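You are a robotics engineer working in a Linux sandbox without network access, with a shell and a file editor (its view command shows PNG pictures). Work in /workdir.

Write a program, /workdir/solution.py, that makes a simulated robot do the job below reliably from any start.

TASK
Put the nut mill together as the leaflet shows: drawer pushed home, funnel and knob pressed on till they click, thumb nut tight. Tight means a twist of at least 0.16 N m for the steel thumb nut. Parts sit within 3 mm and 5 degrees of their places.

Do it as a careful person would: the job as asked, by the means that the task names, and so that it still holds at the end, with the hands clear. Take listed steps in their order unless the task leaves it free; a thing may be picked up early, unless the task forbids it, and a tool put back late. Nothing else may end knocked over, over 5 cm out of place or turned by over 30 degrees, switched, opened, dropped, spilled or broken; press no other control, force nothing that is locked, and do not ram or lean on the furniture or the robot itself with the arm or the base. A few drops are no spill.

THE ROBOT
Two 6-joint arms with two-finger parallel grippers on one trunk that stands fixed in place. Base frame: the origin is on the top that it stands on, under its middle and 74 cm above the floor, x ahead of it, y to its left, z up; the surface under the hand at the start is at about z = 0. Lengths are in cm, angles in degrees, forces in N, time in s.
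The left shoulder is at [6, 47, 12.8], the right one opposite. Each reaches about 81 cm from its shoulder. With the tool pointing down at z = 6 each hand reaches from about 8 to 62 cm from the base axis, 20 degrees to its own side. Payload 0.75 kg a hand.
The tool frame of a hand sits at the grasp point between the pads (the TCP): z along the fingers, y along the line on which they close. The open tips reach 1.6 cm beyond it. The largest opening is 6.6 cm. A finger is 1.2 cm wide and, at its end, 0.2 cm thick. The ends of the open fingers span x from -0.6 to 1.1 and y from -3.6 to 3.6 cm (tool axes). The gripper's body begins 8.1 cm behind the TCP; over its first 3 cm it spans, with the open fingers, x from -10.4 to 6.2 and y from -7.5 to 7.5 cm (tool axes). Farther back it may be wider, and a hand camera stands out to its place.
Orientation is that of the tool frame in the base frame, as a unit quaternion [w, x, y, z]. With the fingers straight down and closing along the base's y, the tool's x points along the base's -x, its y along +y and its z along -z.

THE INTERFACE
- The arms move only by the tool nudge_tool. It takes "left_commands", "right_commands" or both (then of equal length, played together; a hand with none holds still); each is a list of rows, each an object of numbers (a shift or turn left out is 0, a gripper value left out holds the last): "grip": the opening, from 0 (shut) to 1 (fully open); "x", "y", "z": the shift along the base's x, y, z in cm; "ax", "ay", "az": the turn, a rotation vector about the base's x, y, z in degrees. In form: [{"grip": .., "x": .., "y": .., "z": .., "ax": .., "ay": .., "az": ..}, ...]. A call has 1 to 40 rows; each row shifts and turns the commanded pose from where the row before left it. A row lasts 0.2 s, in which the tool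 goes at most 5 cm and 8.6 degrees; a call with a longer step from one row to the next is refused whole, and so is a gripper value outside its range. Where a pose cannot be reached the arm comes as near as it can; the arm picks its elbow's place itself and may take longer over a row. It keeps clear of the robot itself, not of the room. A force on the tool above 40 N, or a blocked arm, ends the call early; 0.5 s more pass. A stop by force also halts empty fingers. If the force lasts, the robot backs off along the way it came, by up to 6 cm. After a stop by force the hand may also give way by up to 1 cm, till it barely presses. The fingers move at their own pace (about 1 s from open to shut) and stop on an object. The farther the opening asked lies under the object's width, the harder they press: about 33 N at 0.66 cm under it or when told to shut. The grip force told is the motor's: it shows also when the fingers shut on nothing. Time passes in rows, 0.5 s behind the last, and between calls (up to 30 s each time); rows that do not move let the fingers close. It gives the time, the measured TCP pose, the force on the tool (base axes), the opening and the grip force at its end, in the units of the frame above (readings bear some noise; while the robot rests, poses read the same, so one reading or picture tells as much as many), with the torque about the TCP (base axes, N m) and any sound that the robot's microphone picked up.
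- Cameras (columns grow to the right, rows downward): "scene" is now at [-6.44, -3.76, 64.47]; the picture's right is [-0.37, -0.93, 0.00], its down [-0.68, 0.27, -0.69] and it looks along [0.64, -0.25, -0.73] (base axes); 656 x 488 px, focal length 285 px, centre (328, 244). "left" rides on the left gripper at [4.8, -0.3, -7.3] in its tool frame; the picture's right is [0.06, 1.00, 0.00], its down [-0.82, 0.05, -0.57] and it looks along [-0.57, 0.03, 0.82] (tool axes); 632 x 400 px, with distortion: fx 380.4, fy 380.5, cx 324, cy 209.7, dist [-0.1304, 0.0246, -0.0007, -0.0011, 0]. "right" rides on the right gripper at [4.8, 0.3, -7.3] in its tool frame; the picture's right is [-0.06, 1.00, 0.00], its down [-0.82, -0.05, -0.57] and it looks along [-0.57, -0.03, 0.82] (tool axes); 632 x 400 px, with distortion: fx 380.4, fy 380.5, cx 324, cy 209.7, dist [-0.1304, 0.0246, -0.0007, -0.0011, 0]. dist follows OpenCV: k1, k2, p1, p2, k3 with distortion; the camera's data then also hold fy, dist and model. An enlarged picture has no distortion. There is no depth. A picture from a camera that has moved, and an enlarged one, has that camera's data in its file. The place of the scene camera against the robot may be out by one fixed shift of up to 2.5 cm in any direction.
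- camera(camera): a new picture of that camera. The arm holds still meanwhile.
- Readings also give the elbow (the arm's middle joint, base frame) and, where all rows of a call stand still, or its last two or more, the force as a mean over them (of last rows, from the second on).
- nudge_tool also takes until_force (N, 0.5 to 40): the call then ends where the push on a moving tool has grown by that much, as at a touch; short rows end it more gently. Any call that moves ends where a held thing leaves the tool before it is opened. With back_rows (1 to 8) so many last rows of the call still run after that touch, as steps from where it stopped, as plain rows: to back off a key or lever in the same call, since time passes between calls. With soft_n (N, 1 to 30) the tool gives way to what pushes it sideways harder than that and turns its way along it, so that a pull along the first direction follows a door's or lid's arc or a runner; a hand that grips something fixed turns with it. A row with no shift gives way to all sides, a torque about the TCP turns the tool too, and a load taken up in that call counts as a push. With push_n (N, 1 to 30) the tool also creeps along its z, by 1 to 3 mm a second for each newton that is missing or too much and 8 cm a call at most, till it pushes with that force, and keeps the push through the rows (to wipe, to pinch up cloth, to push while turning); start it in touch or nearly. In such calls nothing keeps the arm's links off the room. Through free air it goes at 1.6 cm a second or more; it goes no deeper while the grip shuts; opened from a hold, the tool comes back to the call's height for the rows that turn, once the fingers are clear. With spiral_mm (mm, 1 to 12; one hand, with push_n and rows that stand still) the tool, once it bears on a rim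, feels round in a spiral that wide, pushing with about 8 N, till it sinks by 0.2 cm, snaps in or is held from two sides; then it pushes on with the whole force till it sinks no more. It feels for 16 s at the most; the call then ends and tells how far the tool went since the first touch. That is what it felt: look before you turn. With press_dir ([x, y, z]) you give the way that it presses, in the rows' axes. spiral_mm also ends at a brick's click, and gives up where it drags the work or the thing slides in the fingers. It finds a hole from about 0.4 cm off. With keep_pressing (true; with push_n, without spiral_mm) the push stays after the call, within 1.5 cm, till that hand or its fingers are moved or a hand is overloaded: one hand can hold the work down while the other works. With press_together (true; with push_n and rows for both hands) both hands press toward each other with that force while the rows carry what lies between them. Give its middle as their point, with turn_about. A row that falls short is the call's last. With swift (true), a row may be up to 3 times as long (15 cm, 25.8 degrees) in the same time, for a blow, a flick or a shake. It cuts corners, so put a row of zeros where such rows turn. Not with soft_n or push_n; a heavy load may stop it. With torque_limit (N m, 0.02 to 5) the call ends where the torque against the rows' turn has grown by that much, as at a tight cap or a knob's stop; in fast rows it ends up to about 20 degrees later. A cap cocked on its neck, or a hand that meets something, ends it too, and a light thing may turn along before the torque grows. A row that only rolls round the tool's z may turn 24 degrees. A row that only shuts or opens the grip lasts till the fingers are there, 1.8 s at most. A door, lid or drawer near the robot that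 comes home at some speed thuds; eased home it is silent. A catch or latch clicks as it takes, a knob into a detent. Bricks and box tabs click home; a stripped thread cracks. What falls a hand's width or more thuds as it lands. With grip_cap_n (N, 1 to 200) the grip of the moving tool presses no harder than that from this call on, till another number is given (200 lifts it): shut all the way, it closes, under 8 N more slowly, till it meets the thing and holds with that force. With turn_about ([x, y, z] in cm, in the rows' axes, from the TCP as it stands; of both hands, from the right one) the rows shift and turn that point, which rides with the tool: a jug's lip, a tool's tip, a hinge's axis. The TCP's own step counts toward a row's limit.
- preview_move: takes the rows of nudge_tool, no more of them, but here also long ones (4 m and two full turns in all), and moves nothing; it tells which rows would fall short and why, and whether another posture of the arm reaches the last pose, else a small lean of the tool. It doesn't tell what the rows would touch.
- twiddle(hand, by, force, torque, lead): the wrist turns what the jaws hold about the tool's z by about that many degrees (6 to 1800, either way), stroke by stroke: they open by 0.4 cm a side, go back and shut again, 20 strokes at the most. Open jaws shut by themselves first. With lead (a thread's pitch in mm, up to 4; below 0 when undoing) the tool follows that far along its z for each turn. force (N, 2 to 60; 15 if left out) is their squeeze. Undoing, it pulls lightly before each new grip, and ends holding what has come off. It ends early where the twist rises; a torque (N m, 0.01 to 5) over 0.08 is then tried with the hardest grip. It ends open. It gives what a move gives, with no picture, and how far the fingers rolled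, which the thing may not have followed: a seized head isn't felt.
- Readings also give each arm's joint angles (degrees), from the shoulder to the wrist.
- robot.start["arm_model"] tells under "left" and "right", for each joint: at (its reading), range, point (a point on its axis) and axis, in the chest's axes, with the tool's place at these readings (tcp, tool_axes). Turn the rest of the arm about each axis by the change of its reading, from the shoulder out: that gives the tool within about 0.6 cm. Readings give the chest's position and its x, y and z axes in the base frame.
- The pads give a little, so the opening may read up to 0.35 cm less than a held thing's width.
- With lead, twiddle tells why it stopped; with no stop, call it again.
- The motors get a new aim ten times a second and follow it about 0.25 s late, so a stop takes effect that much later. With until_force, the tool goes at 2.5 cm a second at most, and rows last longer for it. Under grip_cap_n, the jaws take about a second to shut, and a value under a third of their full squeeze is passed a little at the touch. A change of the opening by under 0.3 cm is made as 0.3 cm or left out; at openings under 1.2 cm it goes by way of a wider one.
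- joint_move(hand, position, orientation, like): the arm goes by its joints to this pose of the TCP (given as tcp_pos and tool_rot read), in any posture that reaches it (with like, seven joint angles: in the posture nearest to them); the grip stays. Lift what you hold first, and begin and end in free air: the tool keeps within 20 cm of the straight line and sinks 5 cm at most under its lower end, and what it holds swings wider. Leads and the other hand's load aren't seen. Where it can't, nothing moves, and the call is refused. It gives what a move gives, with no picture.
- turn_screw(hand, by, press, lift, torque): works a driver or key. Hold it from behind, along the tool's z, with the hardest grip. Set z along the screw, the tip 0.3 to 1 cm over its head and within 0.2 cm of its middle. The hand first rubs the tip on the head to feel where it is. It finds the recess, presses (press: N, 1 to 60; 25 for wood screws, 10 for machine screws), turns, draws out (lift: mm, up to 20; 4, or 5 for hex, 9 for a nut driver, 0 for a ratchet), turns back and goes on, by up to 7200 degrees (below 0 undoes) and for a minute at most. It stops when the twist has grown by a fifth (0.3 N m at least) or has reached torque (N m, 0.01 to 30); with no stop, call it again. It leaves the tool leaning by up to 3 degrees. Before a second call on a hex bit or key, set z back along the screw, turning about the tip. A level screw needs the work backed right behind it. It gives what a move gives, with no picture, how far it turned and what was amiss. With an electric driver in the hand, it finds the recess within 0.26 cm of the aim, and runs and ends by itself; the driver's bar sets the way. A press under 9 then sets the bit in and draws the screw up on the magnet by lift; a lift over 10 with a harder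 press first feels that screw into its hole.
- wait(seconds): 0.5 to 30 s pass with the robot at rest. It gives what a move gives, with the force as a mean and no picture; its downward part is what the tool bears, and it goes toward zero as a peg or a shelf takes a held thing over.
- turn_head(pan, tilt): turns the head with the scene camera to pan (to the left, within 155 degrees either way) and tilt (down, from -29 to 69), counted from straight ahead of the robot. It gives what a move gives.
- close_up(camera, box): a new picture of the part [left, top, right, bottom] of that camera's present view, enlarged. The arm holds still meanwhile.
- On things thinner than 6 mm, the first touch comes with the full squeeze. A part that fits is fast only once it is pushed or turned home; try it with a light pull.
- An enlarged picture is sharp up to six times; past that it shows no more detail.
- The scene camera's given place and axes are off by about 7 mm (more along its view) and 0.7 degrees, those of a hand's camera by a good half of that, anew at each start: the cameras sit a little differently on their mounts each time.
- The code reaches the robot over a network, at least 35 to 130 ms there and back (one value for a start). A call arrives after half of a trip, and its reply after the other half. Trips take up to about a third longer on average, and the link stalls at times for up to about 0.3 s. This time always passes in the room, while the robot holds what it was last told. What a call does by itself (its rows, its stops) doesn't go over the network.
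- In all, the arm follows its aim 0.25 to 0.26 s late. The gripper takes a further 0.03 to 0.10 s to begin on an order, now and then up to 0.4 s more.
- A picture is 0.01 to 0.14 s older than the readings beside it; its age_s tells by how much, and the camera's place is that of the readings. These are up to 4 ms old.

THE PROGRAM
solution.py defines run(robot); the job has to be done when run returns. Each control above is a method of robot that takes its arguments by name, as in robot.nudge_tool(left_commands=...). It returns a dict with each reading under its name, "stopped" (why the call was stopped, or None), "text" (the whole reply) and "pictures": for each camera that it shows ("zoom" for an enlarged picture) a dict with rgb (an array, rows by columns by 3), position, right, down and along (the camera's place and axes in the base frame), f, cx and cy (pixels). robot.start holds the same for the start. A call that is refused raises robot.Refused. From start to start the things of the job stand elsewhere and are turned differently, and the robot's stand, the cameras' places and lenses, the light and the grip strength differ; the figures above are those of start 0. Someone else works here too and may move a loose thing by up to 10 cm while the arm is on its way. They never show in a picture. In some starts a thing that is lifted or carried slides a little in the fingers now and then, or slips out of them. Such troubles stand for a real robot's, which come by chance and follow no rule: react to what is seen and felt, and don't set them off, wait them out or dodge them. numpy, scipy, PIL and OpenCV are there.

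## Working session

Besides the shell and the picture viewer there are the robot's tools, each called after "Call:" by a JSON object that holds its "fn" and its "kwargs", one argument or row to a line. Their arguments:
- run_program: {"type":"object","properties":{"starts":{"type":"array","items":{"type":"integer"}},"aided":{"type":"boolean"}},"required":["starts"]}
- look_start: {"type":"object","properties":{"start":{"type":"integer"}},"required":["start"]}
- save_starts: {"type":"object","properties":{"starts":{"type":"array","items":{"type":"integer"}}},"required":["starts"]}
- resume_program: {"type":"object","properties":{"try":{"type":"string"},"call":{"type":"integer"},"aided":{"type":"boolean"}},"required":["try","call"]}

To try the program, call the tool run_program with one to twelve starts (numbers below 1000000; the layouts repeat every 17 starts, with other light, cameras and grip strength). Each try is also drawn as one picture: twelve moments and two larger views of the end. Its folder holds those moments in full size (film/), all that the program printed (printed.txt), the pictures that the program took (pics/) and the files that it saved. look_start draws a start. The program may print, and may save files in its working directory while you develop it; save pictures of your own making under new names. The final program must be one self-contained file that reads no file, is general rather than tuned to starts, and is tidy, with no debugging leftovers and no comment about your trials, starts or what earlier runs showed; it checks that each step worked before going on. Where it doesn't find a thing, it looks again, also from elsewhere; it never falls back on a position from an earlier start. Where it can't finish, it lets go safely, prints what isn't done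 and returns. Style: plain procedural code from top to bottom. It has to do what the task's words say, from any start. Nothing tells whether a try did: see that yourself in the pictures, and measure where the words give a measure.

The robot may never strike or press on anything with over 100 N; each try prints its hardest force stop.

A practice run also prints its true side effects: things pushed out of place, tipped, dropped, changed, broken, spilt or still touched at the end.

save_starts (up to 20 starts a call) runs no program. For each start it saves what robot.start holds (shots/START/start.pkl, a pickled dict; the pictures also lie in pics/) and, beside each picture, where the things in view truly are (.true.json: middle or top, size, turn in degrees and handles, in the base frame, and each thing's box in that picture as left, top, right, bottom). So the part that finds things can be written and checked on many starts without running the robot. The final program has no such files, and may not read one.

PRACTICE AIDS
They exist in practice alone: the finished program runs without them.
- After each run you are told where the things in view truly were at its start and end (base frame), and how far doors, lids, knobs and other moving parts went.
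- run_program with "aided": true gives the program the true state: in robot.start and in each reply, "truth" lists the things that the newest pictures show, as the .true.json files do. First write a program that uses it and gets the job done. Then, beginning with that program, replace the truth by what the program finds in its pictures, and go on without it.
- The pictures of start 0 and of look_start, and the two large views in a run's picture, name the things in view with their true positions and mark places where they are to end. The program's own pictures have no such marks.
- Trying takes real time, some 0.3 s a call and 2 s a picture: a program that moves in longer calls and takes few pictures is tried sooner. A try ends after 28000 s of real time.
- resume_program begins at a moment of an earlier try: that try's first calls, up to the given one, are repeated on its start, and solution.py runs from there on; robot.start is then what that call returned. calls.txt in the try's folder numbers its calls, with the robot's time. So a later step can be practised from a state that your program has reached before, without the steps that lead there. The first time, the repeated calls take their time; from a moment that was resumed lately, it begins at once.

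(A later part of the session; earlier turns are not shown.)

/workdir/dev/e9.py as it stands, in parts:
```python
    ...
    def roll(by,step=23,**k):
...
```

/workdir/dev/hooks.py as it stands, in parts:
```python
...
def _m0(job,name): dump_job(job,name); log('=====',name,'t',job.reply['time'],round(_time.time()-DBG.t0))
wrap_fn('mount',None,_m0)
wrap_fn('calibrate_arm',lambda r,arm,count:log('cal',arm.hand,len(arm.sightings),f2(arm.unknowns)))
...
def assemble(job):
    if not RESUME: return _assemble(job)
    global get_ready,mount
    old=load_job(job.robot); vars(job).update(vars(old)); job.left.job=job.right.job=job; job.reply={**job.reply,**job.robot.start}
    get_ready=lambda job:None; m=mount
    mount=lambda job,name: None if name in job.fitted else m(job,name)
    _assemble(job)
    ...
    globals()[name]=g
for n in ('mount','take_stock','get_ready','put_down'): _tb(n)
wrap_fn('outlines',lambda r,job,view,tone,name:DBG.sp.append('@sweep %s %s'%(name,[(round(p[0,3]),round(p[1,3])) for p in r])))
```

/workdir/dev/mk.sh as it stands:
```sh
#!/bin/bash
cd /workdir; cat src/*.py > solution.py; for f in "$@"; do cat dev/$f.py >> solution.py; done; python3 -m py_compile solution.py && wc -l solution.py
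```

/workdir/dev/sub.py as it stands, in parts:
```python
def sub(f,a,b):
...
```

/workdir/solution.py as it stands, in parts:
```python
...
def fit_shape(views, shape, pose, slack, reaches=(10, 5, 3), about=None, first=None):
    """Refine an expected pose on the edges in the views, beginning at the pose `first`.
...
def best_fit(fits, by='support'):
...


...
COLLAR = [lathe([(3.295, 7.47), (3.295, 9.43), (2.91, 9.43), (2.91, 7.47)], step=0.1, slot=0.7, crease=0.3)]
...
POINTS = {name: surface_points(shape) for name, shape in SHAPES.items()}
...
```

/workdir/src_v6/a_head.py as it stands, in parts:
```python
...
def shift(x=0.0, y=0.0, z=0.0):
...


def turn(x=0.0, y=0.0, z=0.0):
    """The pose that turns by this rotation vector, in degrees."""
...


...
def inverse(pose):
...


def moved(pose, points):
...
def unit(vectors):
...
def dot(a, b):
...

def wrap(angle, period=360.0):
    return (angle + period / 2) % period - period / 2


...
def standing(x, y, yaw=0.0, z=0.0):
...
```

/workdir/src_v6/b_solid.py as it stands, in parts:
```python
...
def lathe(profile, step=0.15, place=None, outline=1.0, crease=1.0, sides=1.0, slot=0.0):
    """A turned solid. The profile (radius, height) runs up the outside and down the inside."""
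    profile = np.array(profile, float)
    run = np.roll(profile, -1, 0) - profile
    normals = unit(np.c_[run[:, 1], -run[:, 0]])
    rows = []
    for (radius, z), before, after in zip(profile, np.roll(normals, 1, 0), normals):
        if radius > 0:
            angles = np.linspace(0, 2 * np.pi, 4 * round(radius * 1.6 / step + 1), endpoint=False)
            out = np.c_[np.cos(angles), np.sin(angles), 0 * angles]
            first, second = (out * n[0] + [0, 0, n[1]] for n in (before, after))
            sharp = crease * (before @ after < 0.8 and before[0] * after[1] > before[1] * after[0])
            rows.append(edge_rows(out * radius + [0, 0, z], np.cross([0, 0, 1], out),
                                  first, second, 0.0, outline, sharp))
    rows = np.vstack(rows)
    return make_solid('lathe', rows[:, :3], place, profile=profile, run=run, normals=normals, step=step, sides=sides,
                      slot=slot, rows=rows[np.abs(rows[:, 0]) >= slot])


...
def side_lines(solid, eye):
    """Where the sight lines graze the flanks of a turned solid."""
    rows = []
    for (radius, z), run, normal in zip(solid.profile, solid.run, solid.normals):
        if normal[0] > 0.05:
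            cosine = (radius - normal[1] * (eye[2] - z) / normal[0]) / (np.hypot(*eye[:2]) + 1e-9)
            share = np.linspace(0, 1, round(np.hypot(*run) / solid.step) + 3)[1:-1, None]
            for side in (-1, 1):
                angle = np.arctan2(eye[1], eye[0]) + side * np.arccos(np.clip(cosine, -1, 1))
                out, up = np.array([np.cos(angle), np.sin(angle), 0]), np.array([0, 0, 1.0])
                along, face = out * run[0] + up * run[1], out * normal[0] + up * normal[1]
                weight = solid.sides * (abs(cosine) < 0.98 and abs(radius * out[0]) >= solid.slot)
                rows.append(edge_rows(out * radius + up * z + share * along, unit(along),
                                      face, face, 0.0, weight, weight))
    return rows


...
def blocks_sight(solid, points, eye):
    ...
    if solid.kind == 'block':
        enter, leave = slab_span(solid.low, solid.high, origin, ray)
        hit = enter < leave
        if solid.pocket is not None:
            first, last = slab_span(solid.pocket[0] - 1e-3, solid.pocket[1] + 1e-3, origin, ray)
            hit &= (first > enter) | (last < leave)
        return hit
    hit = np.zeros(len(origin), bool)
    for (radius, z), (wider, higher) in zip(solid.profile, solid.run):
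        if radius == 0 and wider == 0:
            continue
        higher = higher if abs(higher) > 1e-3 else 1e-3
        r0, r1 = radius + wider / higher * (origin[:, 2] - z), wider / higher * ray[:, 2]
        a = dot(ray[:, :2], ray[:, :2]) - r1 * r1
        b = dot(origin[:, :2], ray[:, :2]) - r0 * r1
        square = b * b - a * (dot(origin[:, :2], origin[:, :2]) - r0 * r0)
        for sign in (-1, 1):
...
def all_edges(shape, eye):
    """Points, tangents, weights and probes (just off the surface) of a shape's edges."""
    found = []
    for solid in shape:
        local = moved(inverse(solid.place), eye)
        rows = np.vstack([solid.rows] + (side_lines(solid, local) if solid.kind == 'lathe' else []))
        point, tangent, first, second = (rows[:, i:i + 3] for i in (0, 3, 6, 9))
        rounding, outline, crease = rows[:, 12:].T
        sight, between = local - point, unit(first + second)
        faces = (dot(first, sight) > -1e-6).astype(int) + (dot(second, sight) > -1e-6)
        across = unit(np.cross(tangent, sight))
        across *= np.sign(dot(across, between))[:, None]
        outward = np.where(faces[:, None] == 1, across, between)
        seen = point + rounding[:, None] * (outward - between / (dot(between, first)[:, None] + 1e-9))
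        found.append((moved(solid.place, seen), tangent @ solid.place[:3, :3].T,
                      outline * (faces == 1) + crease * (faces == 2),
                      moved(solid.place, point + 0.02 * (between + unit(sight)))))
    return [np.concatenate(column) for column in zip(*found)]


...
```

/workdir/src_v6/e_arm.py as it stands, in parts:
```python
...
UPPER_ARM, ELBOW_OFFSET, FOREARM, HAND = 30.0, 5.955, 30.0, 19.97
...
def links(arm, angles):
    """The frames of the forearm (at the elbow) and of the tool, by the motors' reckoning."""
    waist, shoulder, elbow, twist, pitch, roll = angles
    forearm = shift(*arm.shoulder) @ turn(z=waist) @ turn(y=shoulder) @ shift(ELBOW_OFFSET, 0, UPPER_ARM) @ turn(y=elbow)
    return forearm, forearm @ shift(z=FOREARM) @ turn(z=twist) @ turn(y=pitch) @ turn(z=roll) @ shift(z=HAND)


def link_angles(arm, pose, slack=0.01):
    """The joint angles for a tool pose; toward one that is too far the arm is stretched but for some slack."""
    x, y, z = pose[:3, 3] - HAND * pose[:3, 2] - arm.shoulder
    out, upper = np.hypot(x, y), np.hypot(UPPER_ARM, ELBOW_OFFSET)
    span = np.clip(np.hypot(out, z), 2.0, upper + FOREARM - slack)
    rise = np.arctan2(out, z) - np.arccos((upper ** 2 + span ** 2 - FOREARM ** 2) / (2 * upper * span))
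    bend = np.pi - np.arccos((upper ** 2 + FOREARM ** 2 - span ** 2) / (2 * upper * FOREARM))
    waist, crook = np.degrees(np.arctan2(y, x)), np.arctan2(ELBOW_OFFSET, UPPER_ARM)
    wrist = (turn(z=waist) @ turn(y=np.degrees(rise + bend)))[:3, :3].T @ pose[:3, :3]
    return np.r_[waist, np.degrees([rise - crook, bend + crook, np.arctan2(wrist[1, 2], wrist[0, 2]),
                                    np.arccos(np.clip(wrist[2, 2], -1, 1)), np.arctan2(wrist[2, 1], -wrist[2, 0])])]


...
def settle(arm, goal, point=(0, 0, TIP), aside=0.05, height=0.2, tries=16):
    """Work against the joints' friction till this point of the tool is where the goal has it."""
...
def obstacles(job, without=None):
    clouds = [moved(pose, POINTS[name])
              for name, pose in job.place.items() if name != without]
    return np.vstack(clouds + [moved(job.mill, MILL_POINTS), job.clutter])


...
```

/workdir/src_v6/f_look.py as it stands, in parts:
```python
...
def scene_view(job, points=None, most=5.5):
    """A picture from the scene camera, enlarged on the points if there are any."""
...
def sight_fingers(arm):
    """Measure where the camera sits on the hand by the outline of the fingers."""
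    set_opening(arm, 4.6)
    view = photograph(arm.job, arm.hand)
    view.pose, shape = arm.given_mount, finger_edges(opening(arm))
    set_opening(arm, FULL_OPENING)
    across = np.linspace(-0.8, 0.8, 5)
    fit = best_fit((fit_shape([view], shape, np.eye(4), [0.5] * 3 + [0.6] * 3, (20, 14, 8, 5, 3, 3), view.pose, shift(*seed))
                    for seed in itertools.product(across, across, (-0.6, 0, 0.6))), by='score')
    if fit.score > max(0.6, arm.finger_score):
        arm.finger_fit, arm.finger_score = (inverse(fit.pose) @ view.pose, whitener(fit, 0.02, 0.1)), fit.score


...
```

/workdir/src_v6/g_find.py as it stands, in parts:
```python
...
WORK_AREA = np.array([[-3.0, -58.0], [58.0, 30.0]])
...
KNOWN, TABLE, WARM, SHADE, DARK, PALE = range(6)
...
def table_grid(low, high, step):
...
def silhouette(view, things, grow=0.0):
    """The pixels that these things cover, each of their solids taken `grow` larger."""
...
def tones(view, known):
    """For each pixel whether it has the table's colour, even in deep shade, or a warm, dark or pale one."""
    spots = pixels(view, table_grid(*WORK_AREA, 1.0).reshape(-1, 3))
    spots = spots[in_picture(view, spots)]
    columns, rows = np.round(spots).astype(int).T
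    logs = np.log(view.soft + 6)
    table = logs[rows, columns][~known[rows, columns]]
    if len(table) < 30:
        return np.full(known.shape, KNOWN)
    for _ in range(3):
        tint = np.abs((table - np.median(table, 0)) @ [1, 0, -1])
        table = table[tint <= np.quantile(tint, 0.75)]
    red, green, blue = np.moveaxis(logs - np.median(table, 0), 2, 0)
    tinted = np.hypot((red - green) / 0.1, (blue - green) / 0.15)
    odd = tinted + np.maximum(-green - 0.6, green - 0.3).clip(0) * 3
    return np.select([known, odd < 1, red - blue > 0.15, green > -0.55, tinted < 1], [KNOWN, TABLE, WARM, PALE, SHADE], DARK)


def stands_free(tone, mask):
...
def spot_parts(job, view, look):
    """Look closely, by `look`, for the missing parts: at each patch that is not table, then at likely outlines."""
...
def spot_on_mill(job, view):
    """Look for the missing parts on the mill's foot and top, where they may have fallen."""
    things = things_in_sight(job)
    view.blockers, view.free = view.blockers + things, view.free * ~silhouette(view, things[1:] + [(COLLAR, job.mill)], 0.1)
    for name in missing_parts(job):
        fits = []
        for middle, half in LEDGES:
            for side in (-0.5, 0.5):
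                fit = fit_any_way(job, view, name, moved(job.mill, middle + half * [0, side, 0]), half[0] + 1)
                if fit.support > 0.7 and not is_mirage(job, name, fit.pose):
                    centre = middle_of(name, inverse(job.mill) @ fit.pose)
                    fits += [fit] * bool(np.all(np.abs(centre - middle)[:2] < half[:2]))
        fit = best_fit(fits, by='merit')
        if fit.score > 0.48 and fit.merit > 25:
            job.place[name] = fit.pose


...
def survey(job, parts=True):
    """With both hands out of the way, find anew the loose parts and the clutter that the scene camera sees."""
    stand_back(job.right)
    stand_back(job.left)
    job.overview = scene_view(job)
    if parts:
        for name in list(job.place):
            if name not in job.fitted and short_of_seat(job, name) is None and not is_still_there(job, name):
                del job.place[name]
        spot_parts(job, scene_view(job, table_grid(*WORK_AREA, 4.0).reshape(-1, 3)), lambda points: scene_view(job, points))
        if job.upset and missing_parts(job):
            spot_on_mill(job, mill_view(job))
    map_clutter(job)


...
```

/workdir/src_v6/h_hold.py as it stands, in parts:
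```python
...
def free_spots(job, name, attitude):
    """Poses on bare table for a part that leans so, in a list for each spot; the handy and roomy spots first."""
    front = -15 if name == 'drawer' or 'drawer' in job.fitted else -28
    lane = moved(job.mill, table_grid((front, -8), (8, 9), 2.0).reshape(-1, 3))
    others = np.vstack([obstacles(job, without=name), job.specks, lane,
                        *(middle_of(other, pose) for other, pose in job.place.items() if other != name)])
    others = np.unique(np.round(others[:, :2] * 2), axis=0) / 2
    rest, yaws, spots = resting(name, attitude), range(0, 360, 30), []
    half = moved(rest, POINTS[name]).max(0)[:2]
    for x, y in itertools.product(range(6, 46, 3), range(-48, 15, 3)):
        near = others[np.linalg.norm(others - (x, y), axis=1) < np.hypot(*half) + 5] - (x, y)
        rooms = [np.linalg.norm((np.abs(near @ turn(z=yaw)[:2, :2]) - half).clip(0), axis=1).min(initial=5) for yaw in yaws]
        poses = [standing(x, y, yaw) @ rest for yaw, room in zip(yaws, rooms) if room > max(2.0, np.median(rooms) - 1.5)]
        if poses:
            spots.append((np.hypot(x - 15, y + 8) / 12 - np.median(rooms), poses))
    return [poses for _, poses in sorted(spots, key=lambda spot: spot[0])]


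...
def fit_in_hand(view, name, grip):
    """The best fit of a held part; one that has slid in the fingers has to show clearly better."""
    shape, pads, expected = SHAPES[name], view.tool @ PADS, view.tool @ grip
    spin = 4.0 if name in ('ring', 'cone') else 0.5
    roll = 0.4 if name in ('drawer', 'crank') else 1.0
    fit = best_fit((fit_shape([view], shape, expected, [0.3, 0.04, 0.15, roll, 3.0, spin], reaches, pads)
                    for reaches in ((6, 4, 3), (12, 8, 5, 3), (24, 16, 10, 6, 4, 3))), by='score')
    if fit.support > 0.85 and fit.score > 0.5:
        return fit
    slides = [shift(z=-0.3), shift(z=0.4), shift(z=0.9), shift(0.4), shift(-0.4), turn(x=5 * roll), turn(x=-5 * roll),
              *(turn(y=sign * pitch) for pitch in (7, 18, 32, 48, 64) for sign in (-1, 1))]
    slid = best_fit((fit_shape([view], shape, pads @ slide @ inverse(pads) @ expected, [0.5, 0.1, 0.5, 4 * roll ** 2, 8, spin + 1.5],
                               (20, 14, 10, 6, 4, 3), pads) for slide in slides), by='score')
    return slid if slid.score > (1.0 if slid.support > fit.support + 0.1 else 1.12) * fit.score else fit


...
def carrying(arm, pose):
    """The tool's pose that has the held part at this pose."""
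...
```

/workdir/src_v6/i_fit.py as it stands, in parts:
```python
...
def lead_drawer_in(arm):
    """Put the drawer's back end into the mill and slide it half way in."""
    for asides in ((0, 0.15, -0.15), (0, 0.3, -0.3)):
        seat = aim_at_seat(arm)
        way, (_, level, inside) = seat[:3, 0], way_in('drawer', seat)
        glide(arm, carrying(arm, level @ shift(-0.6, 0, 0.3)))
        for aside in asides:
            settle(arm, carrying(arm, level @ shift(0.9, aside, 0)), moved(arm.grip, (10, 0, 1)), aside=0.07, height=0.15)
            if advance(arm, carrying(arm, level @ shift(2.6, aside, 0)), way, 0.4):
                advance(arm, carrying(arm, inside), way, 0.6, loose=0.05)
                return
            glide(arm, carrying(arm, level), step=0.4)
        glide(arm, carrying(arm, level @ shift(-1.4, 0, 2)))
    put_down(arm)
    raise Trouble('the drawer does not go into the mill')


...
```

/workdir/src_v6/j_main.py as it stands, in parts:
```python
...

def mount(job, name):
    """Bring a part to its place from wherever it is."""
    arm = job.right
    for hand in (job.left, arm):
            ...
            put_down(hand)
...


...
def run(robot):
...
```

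```bash
cd /workdir && cat > /tmp/ed.py <<'EOF'
exec(open('dev/sub.py').read())
sub('src/a_head.py','''def wrap(angle, period=360.0):
    return (angle + period / 2) % period - period / 2''','''def wrap(angle, cycle=360.0):
    return (angle + cycle / 2) % cycle - cycle / 2''')
sub('src/b_solid.py','''    run = np.roll(profile, -1, 0) - profile
    normals = unit(np.c_[run[:, 1], -run[:, 0]])''','''    legs = np.roll(profile, -1, 0) - profile
    normals = unit(np.c_[legs[:, 1], -legs[:, 0]])''')
sub('src/b_solid.py','''profile=profile, run=run, normals=normals, step=step, sides=sides,
                      slot=slot,''','''profile=profile, legs=legs, normals=normals, step=step, sides=sides,
                      slot=slot,''')
sub('src/b_solid.py','for (radius, z), run, normal in zip(solid.profile, solid.run, solid.normals):','for (radius, z), leg, normal in zip(solid.profile, solid.legs, solid.normals):')
sub('src/b_solid.py','round(np.hypot(*run) / solid.step)','round(np.hypot(*leg) / solid.step)')
sub('src/b_solid.py','out * run[0] + up * run[1]','out * leg[0] + up * leg[1]')
sub('src/b_solid.py','zip(solid.profile, solid.run):','zip(solid.profile, solid.legs):')
sub('src/b_solid.py','sight, between = local - point','sight, bisector = local - point')
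sub('src/b_solid.py','np.sign(dot(across, between))','np.sign(dot(across, bisector))')
sub('src/b_solid.py','== 1, across, between)','== 1, across, bisector)')
sub('src/b_solid.py','(outward - between / (dot(between, first)','(outward - bisector / (dot(bisector, first)')
sub('src/b_solid.py','0.02 * (between + unit(sight))','0.02 * (bisector + unit(sight))')
sub('src/e_arm.py','''    forearm = shift(*arm.shoulder) @ turn(z=waist) @ turn(y=shoulder) @ shift(ELBOW_OFFSET, 0, UPPER_ARM) @ turn(y=elbow)
''','''    upper = shift(*arm.shoulder) @ turn(z=waist) @ turn(y=shoulder)
    forearm = upper @ shift(ELBOW_OFFSET, 0, UPPER_ARM) @ turn(y=elbow)
''')
sub('src/e_arm.py','    rise = np.arctan2(out, z)','    slant = np.arctan2(out, z)')
sub('src/e_arm.py','np.degrees(rise + bend)','np.degrees(slant + bend)')
sub('src/e_arm.py','np.degrees([rise - crook, bend + crook, np.arctan2(wrist[1, 2], wrist[0, 2]),','np.degrees([slant - crook, bend + crook, np.arctan2(wrist[1, 2], wrist[0, 2]),')
sub('src/e_arm.py','''    clouds = [moved(pose, POINTS[name])
              for name, pose in job.place.items() if name != without]''','''    clouds = [moved(pose, POINTS[name]) for name, pose in job.place.items() if name != without]''')
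sub('src/f_look.py','''    across = np.linspace(-0.8, 0.8, 5)
    fit = best_fit((fit_shape([view], shape, np.eye(4), [0.5] * 3 + [0.6] * 3, (20, 14, 8, 5, 3, 3), view.pose, shift(*seed))
''','''    across, slack = np.linspace(-0.8, 0.8, 5), [0.5] * 3 + [0.6] * 3
    fit = best_fit((fit_shape([view], shape, np.eye(4), slack, (20, 14, 8, 5, 3, 3), view.pose, shift(*seed))
''')
sub('src/g_find.py','''    return np.select([known, odd < 1, red - blue > 0.15, green > -0.55, tinted < 1], [KNOWN, TABLE, WARM, PALE, SHADE], DARK)
''','''    return np.select([known, odd < 1, red - blue > 0.15, green > -0.55, tinted < 1],
                     [KNOWN, TABLE, WARM, PALE, SHADE], DARK)
''')
sub('src/g_find.py','''    view.blockers, view.free = view.blockers + things, view.free * ~silhouette(view, things[1:] + [(COLLAR, job.mill)], 0.1)
''','''    view.blockers = view.blockers + things
    view.free = view.free * ~silhouette(view, things[1:] + [(COLLAR, job.mill)], 0.1)
''')
sub('src/g_find.py','''        spot_parts(job, scene_view(job, table_grid(*WORK_AREA, 4.0).reshape(-1, 3)), lambda points: scene_view(job, points))
''','''        view = scene_view(job, table_grid(*WORK_AREA, 4.0).reshape(-1, 3))
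        spot_parts(job, view, lambda points: scene_view(job, points))
''')
sub('src/h_hold.py','''        rooms = [np.linalg.norm((np.abs(near @ turn(z=yaw)[:2, :2]) - half).clip(0), axis=1).min(initial=5) for yaw in yaws]
        poses = [standing(x, y, yaw) @ rest for yaw, room in zip(yaws, rooms) if room > max(2.0, np.median(rooms) - 1.5)]
''','''        rooms = [np.linalg.norm((np.abs(near @ turn(z=yaw)[:2, :2]) - half).clip(0), axis=1).min(initial=5)
                 for yaw in yaws]
        enough = max(2.0, np.median(rooms) - 1.5)
        poses = [standing(x, y, yaw) @ rest for yaw, room in zip(yaws, rooms) if room > enough]
''')
sub('src/h_hold.py','''    slid = best_fit((fit_shape([view], shape, pads @ slide @ inverse(pads) @ expected, [0.5, 0.1, 0.5, 4 * roll ** 2, 8, spin + 1.5],
                               (20, 14, 10, 6, 4, 3), pads) for slide in slides), by='score')
''','''    slack = [0.5, 0.1, 0.5, 4 * roll ** 2, 8, spin + 1.5]
    slid = best_fit((fit_shape([view], shape, pads @ slide @ inverse(pads) @ expected, slack,
                               (20, 14, 10, 6, 4, 3), pads) for slide in slides), by='score')
''')
sub('src/i_fit.py','''        for aside in asides:
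            settle(arm, carrying(arm, level @ shift(0.9, aside, 0)), moved(arm.grip, (10, 0, 1)), aside=0.07, height=0.15)
''','''        back_end = moved(arm.grip, (10, 0, 1))
        for aside in asides:
            settle(arm, carrying(arm, level @ shift(0.9, aside, 0)), back_end, aside=0.07, height=0.15)
''')
sub('src/j_main.py','def mount(job, name):','def install(job, name):')
sub('src/j_main.py','                mount(job, name)','                install(job, name)')
EOF
python3 /tmp/ed.py
sed -i "s/wrap_fn('mount',None,_m0)/wrap_fn('install',None,_m0)/; s/global get_ready,mount/global get_ready,install/; s/get_ready=lambda job:None; m=mount/get_ready=lambda job:None; m=install/; s/    mount=lambda job,name: None if/    install=lambda job,name: None if/; s/for n in ('mount','take_stock'/for n in ('install','take_stock'/" dev/hooks.py
grep -n "mount" dev/hooks.py dev/debug.py dev/e15.py; grep -n "\.run\b" src/*.py dev/hooks.py dev/debug.py dev/e15.py
dev/mk.sh; awk 'length>120 {print FILENAME": "FNR}' solution.py; python3 -m pyflakes solution.py 2>&1 | head; python3 -c "import solution"; cat dev/e15.py
```

```text
2389 solution.py
python3.13: No module named pyflakes

import random
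EXP=SimpleNamespace(rnd=None,armed=None,done=set(),last=None)
def _co(r,arm,name,grasp):
    if EXP.rnd is None: EXP.rnd=random.Random(int(arm.job.mill[0,3]*1e4))
    EXP.armed=None
    if name not in EXP.done and name not in arm.job.fitted and 'crank' not in arm.job.fitted[:0]:
        EXP.done.add(name)
        if EXP.rnd.random()<0.55 and short_of_seat(arm.job,name,arm.taken_from) is None:
            EXP.armed=(0,EXP.rnd.randint(2,5)) if EXP.rnd.random()<0.4 else (1,EXP.rnd.randint(2,12))
wrap_fn('close_on',_co)
_call15=call
def call(job,control,**k):
    for arm in (job.left,job.right):
        key=arm.hand+'_commands'
        if control=='nudge_tool' and key in k and arm.held and EXP.armed and len(k[key])>2:
            skip,row=EXP.armed
            if skip: EXP.armed=(0,row); break
            EXP.armed=None; row=min(row,len(k[key])-1); rows=[dict(r) for r in k[key][:row+2]]
            rows[row-1]['grip']=min(1.0,(opening(arm)+2.0)/6.6)
            name=arm.held; _call15(job,control,**{key:rows}); _call15(job,'wait',seconds=1.5)
            arm.held=None; arm.lead=np.zeros(6); EXP.last=name
            log('PRINT EXP dropped',name,'row',row,'tool',f2(tool(arm)[:3,3]))
            raise Trouble('dropped on purpose')
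    return _call15(job,control,**k)
def _ts(r,job,name):
    if EXP.last:
        n=EXP.last; EXP.last=None; t=DBG.truth.get(n,{}); p=job.place.get(n)
        fix=job.mill@inverse(truth_pose(DBG.truth['mill']))
        log('PRINT EXP lies',n,'true',np.round(moved(fix,t['centre']),1),'tilt',t['tilt'],'| est',None if p is None else (np.round(moved(p,(POINTS[n].min(0)+POINTS[n].max(0))/2),1),round(lean(p))))
wrap_fn('take_stock',_ts)
```

```bash
cd /workdir && dev/mk.sh debug hooks && cat dev/sm.sh && df -h /workdir | tail -1 && du -sh runs
```

```text
2565 solution.py
#!/bin/bash
# short summary of runs: sm.sh RUN
for d in /workdir/runs/$1*; do echo "--- $(basename $d)"; grep -E "PRINT|ONMILL|OFF|MOVED|NOWAY|TEXT|Error|peck.*False" $d/log.txt | grep -vE "heard: snap'\]|torque grew|MOVED drawer.*3.7\].*3.7\]|MOVED bush.*7.2\]|TEXT stopped.*left the tool" | sed 's/  */ /g; s/the \(right\|left\) arm was stopped: stopped//; s/; the commanded pose is now the measured one//' | cut -c1-150 | uniq -f1 -c | sed 's/^ *1 //'; grep "SEAT knob" $d/log.txt | tail -1 | cut -c1-120; done
/dev/vda        252G   19G   63G  23% /
17G	runs
```

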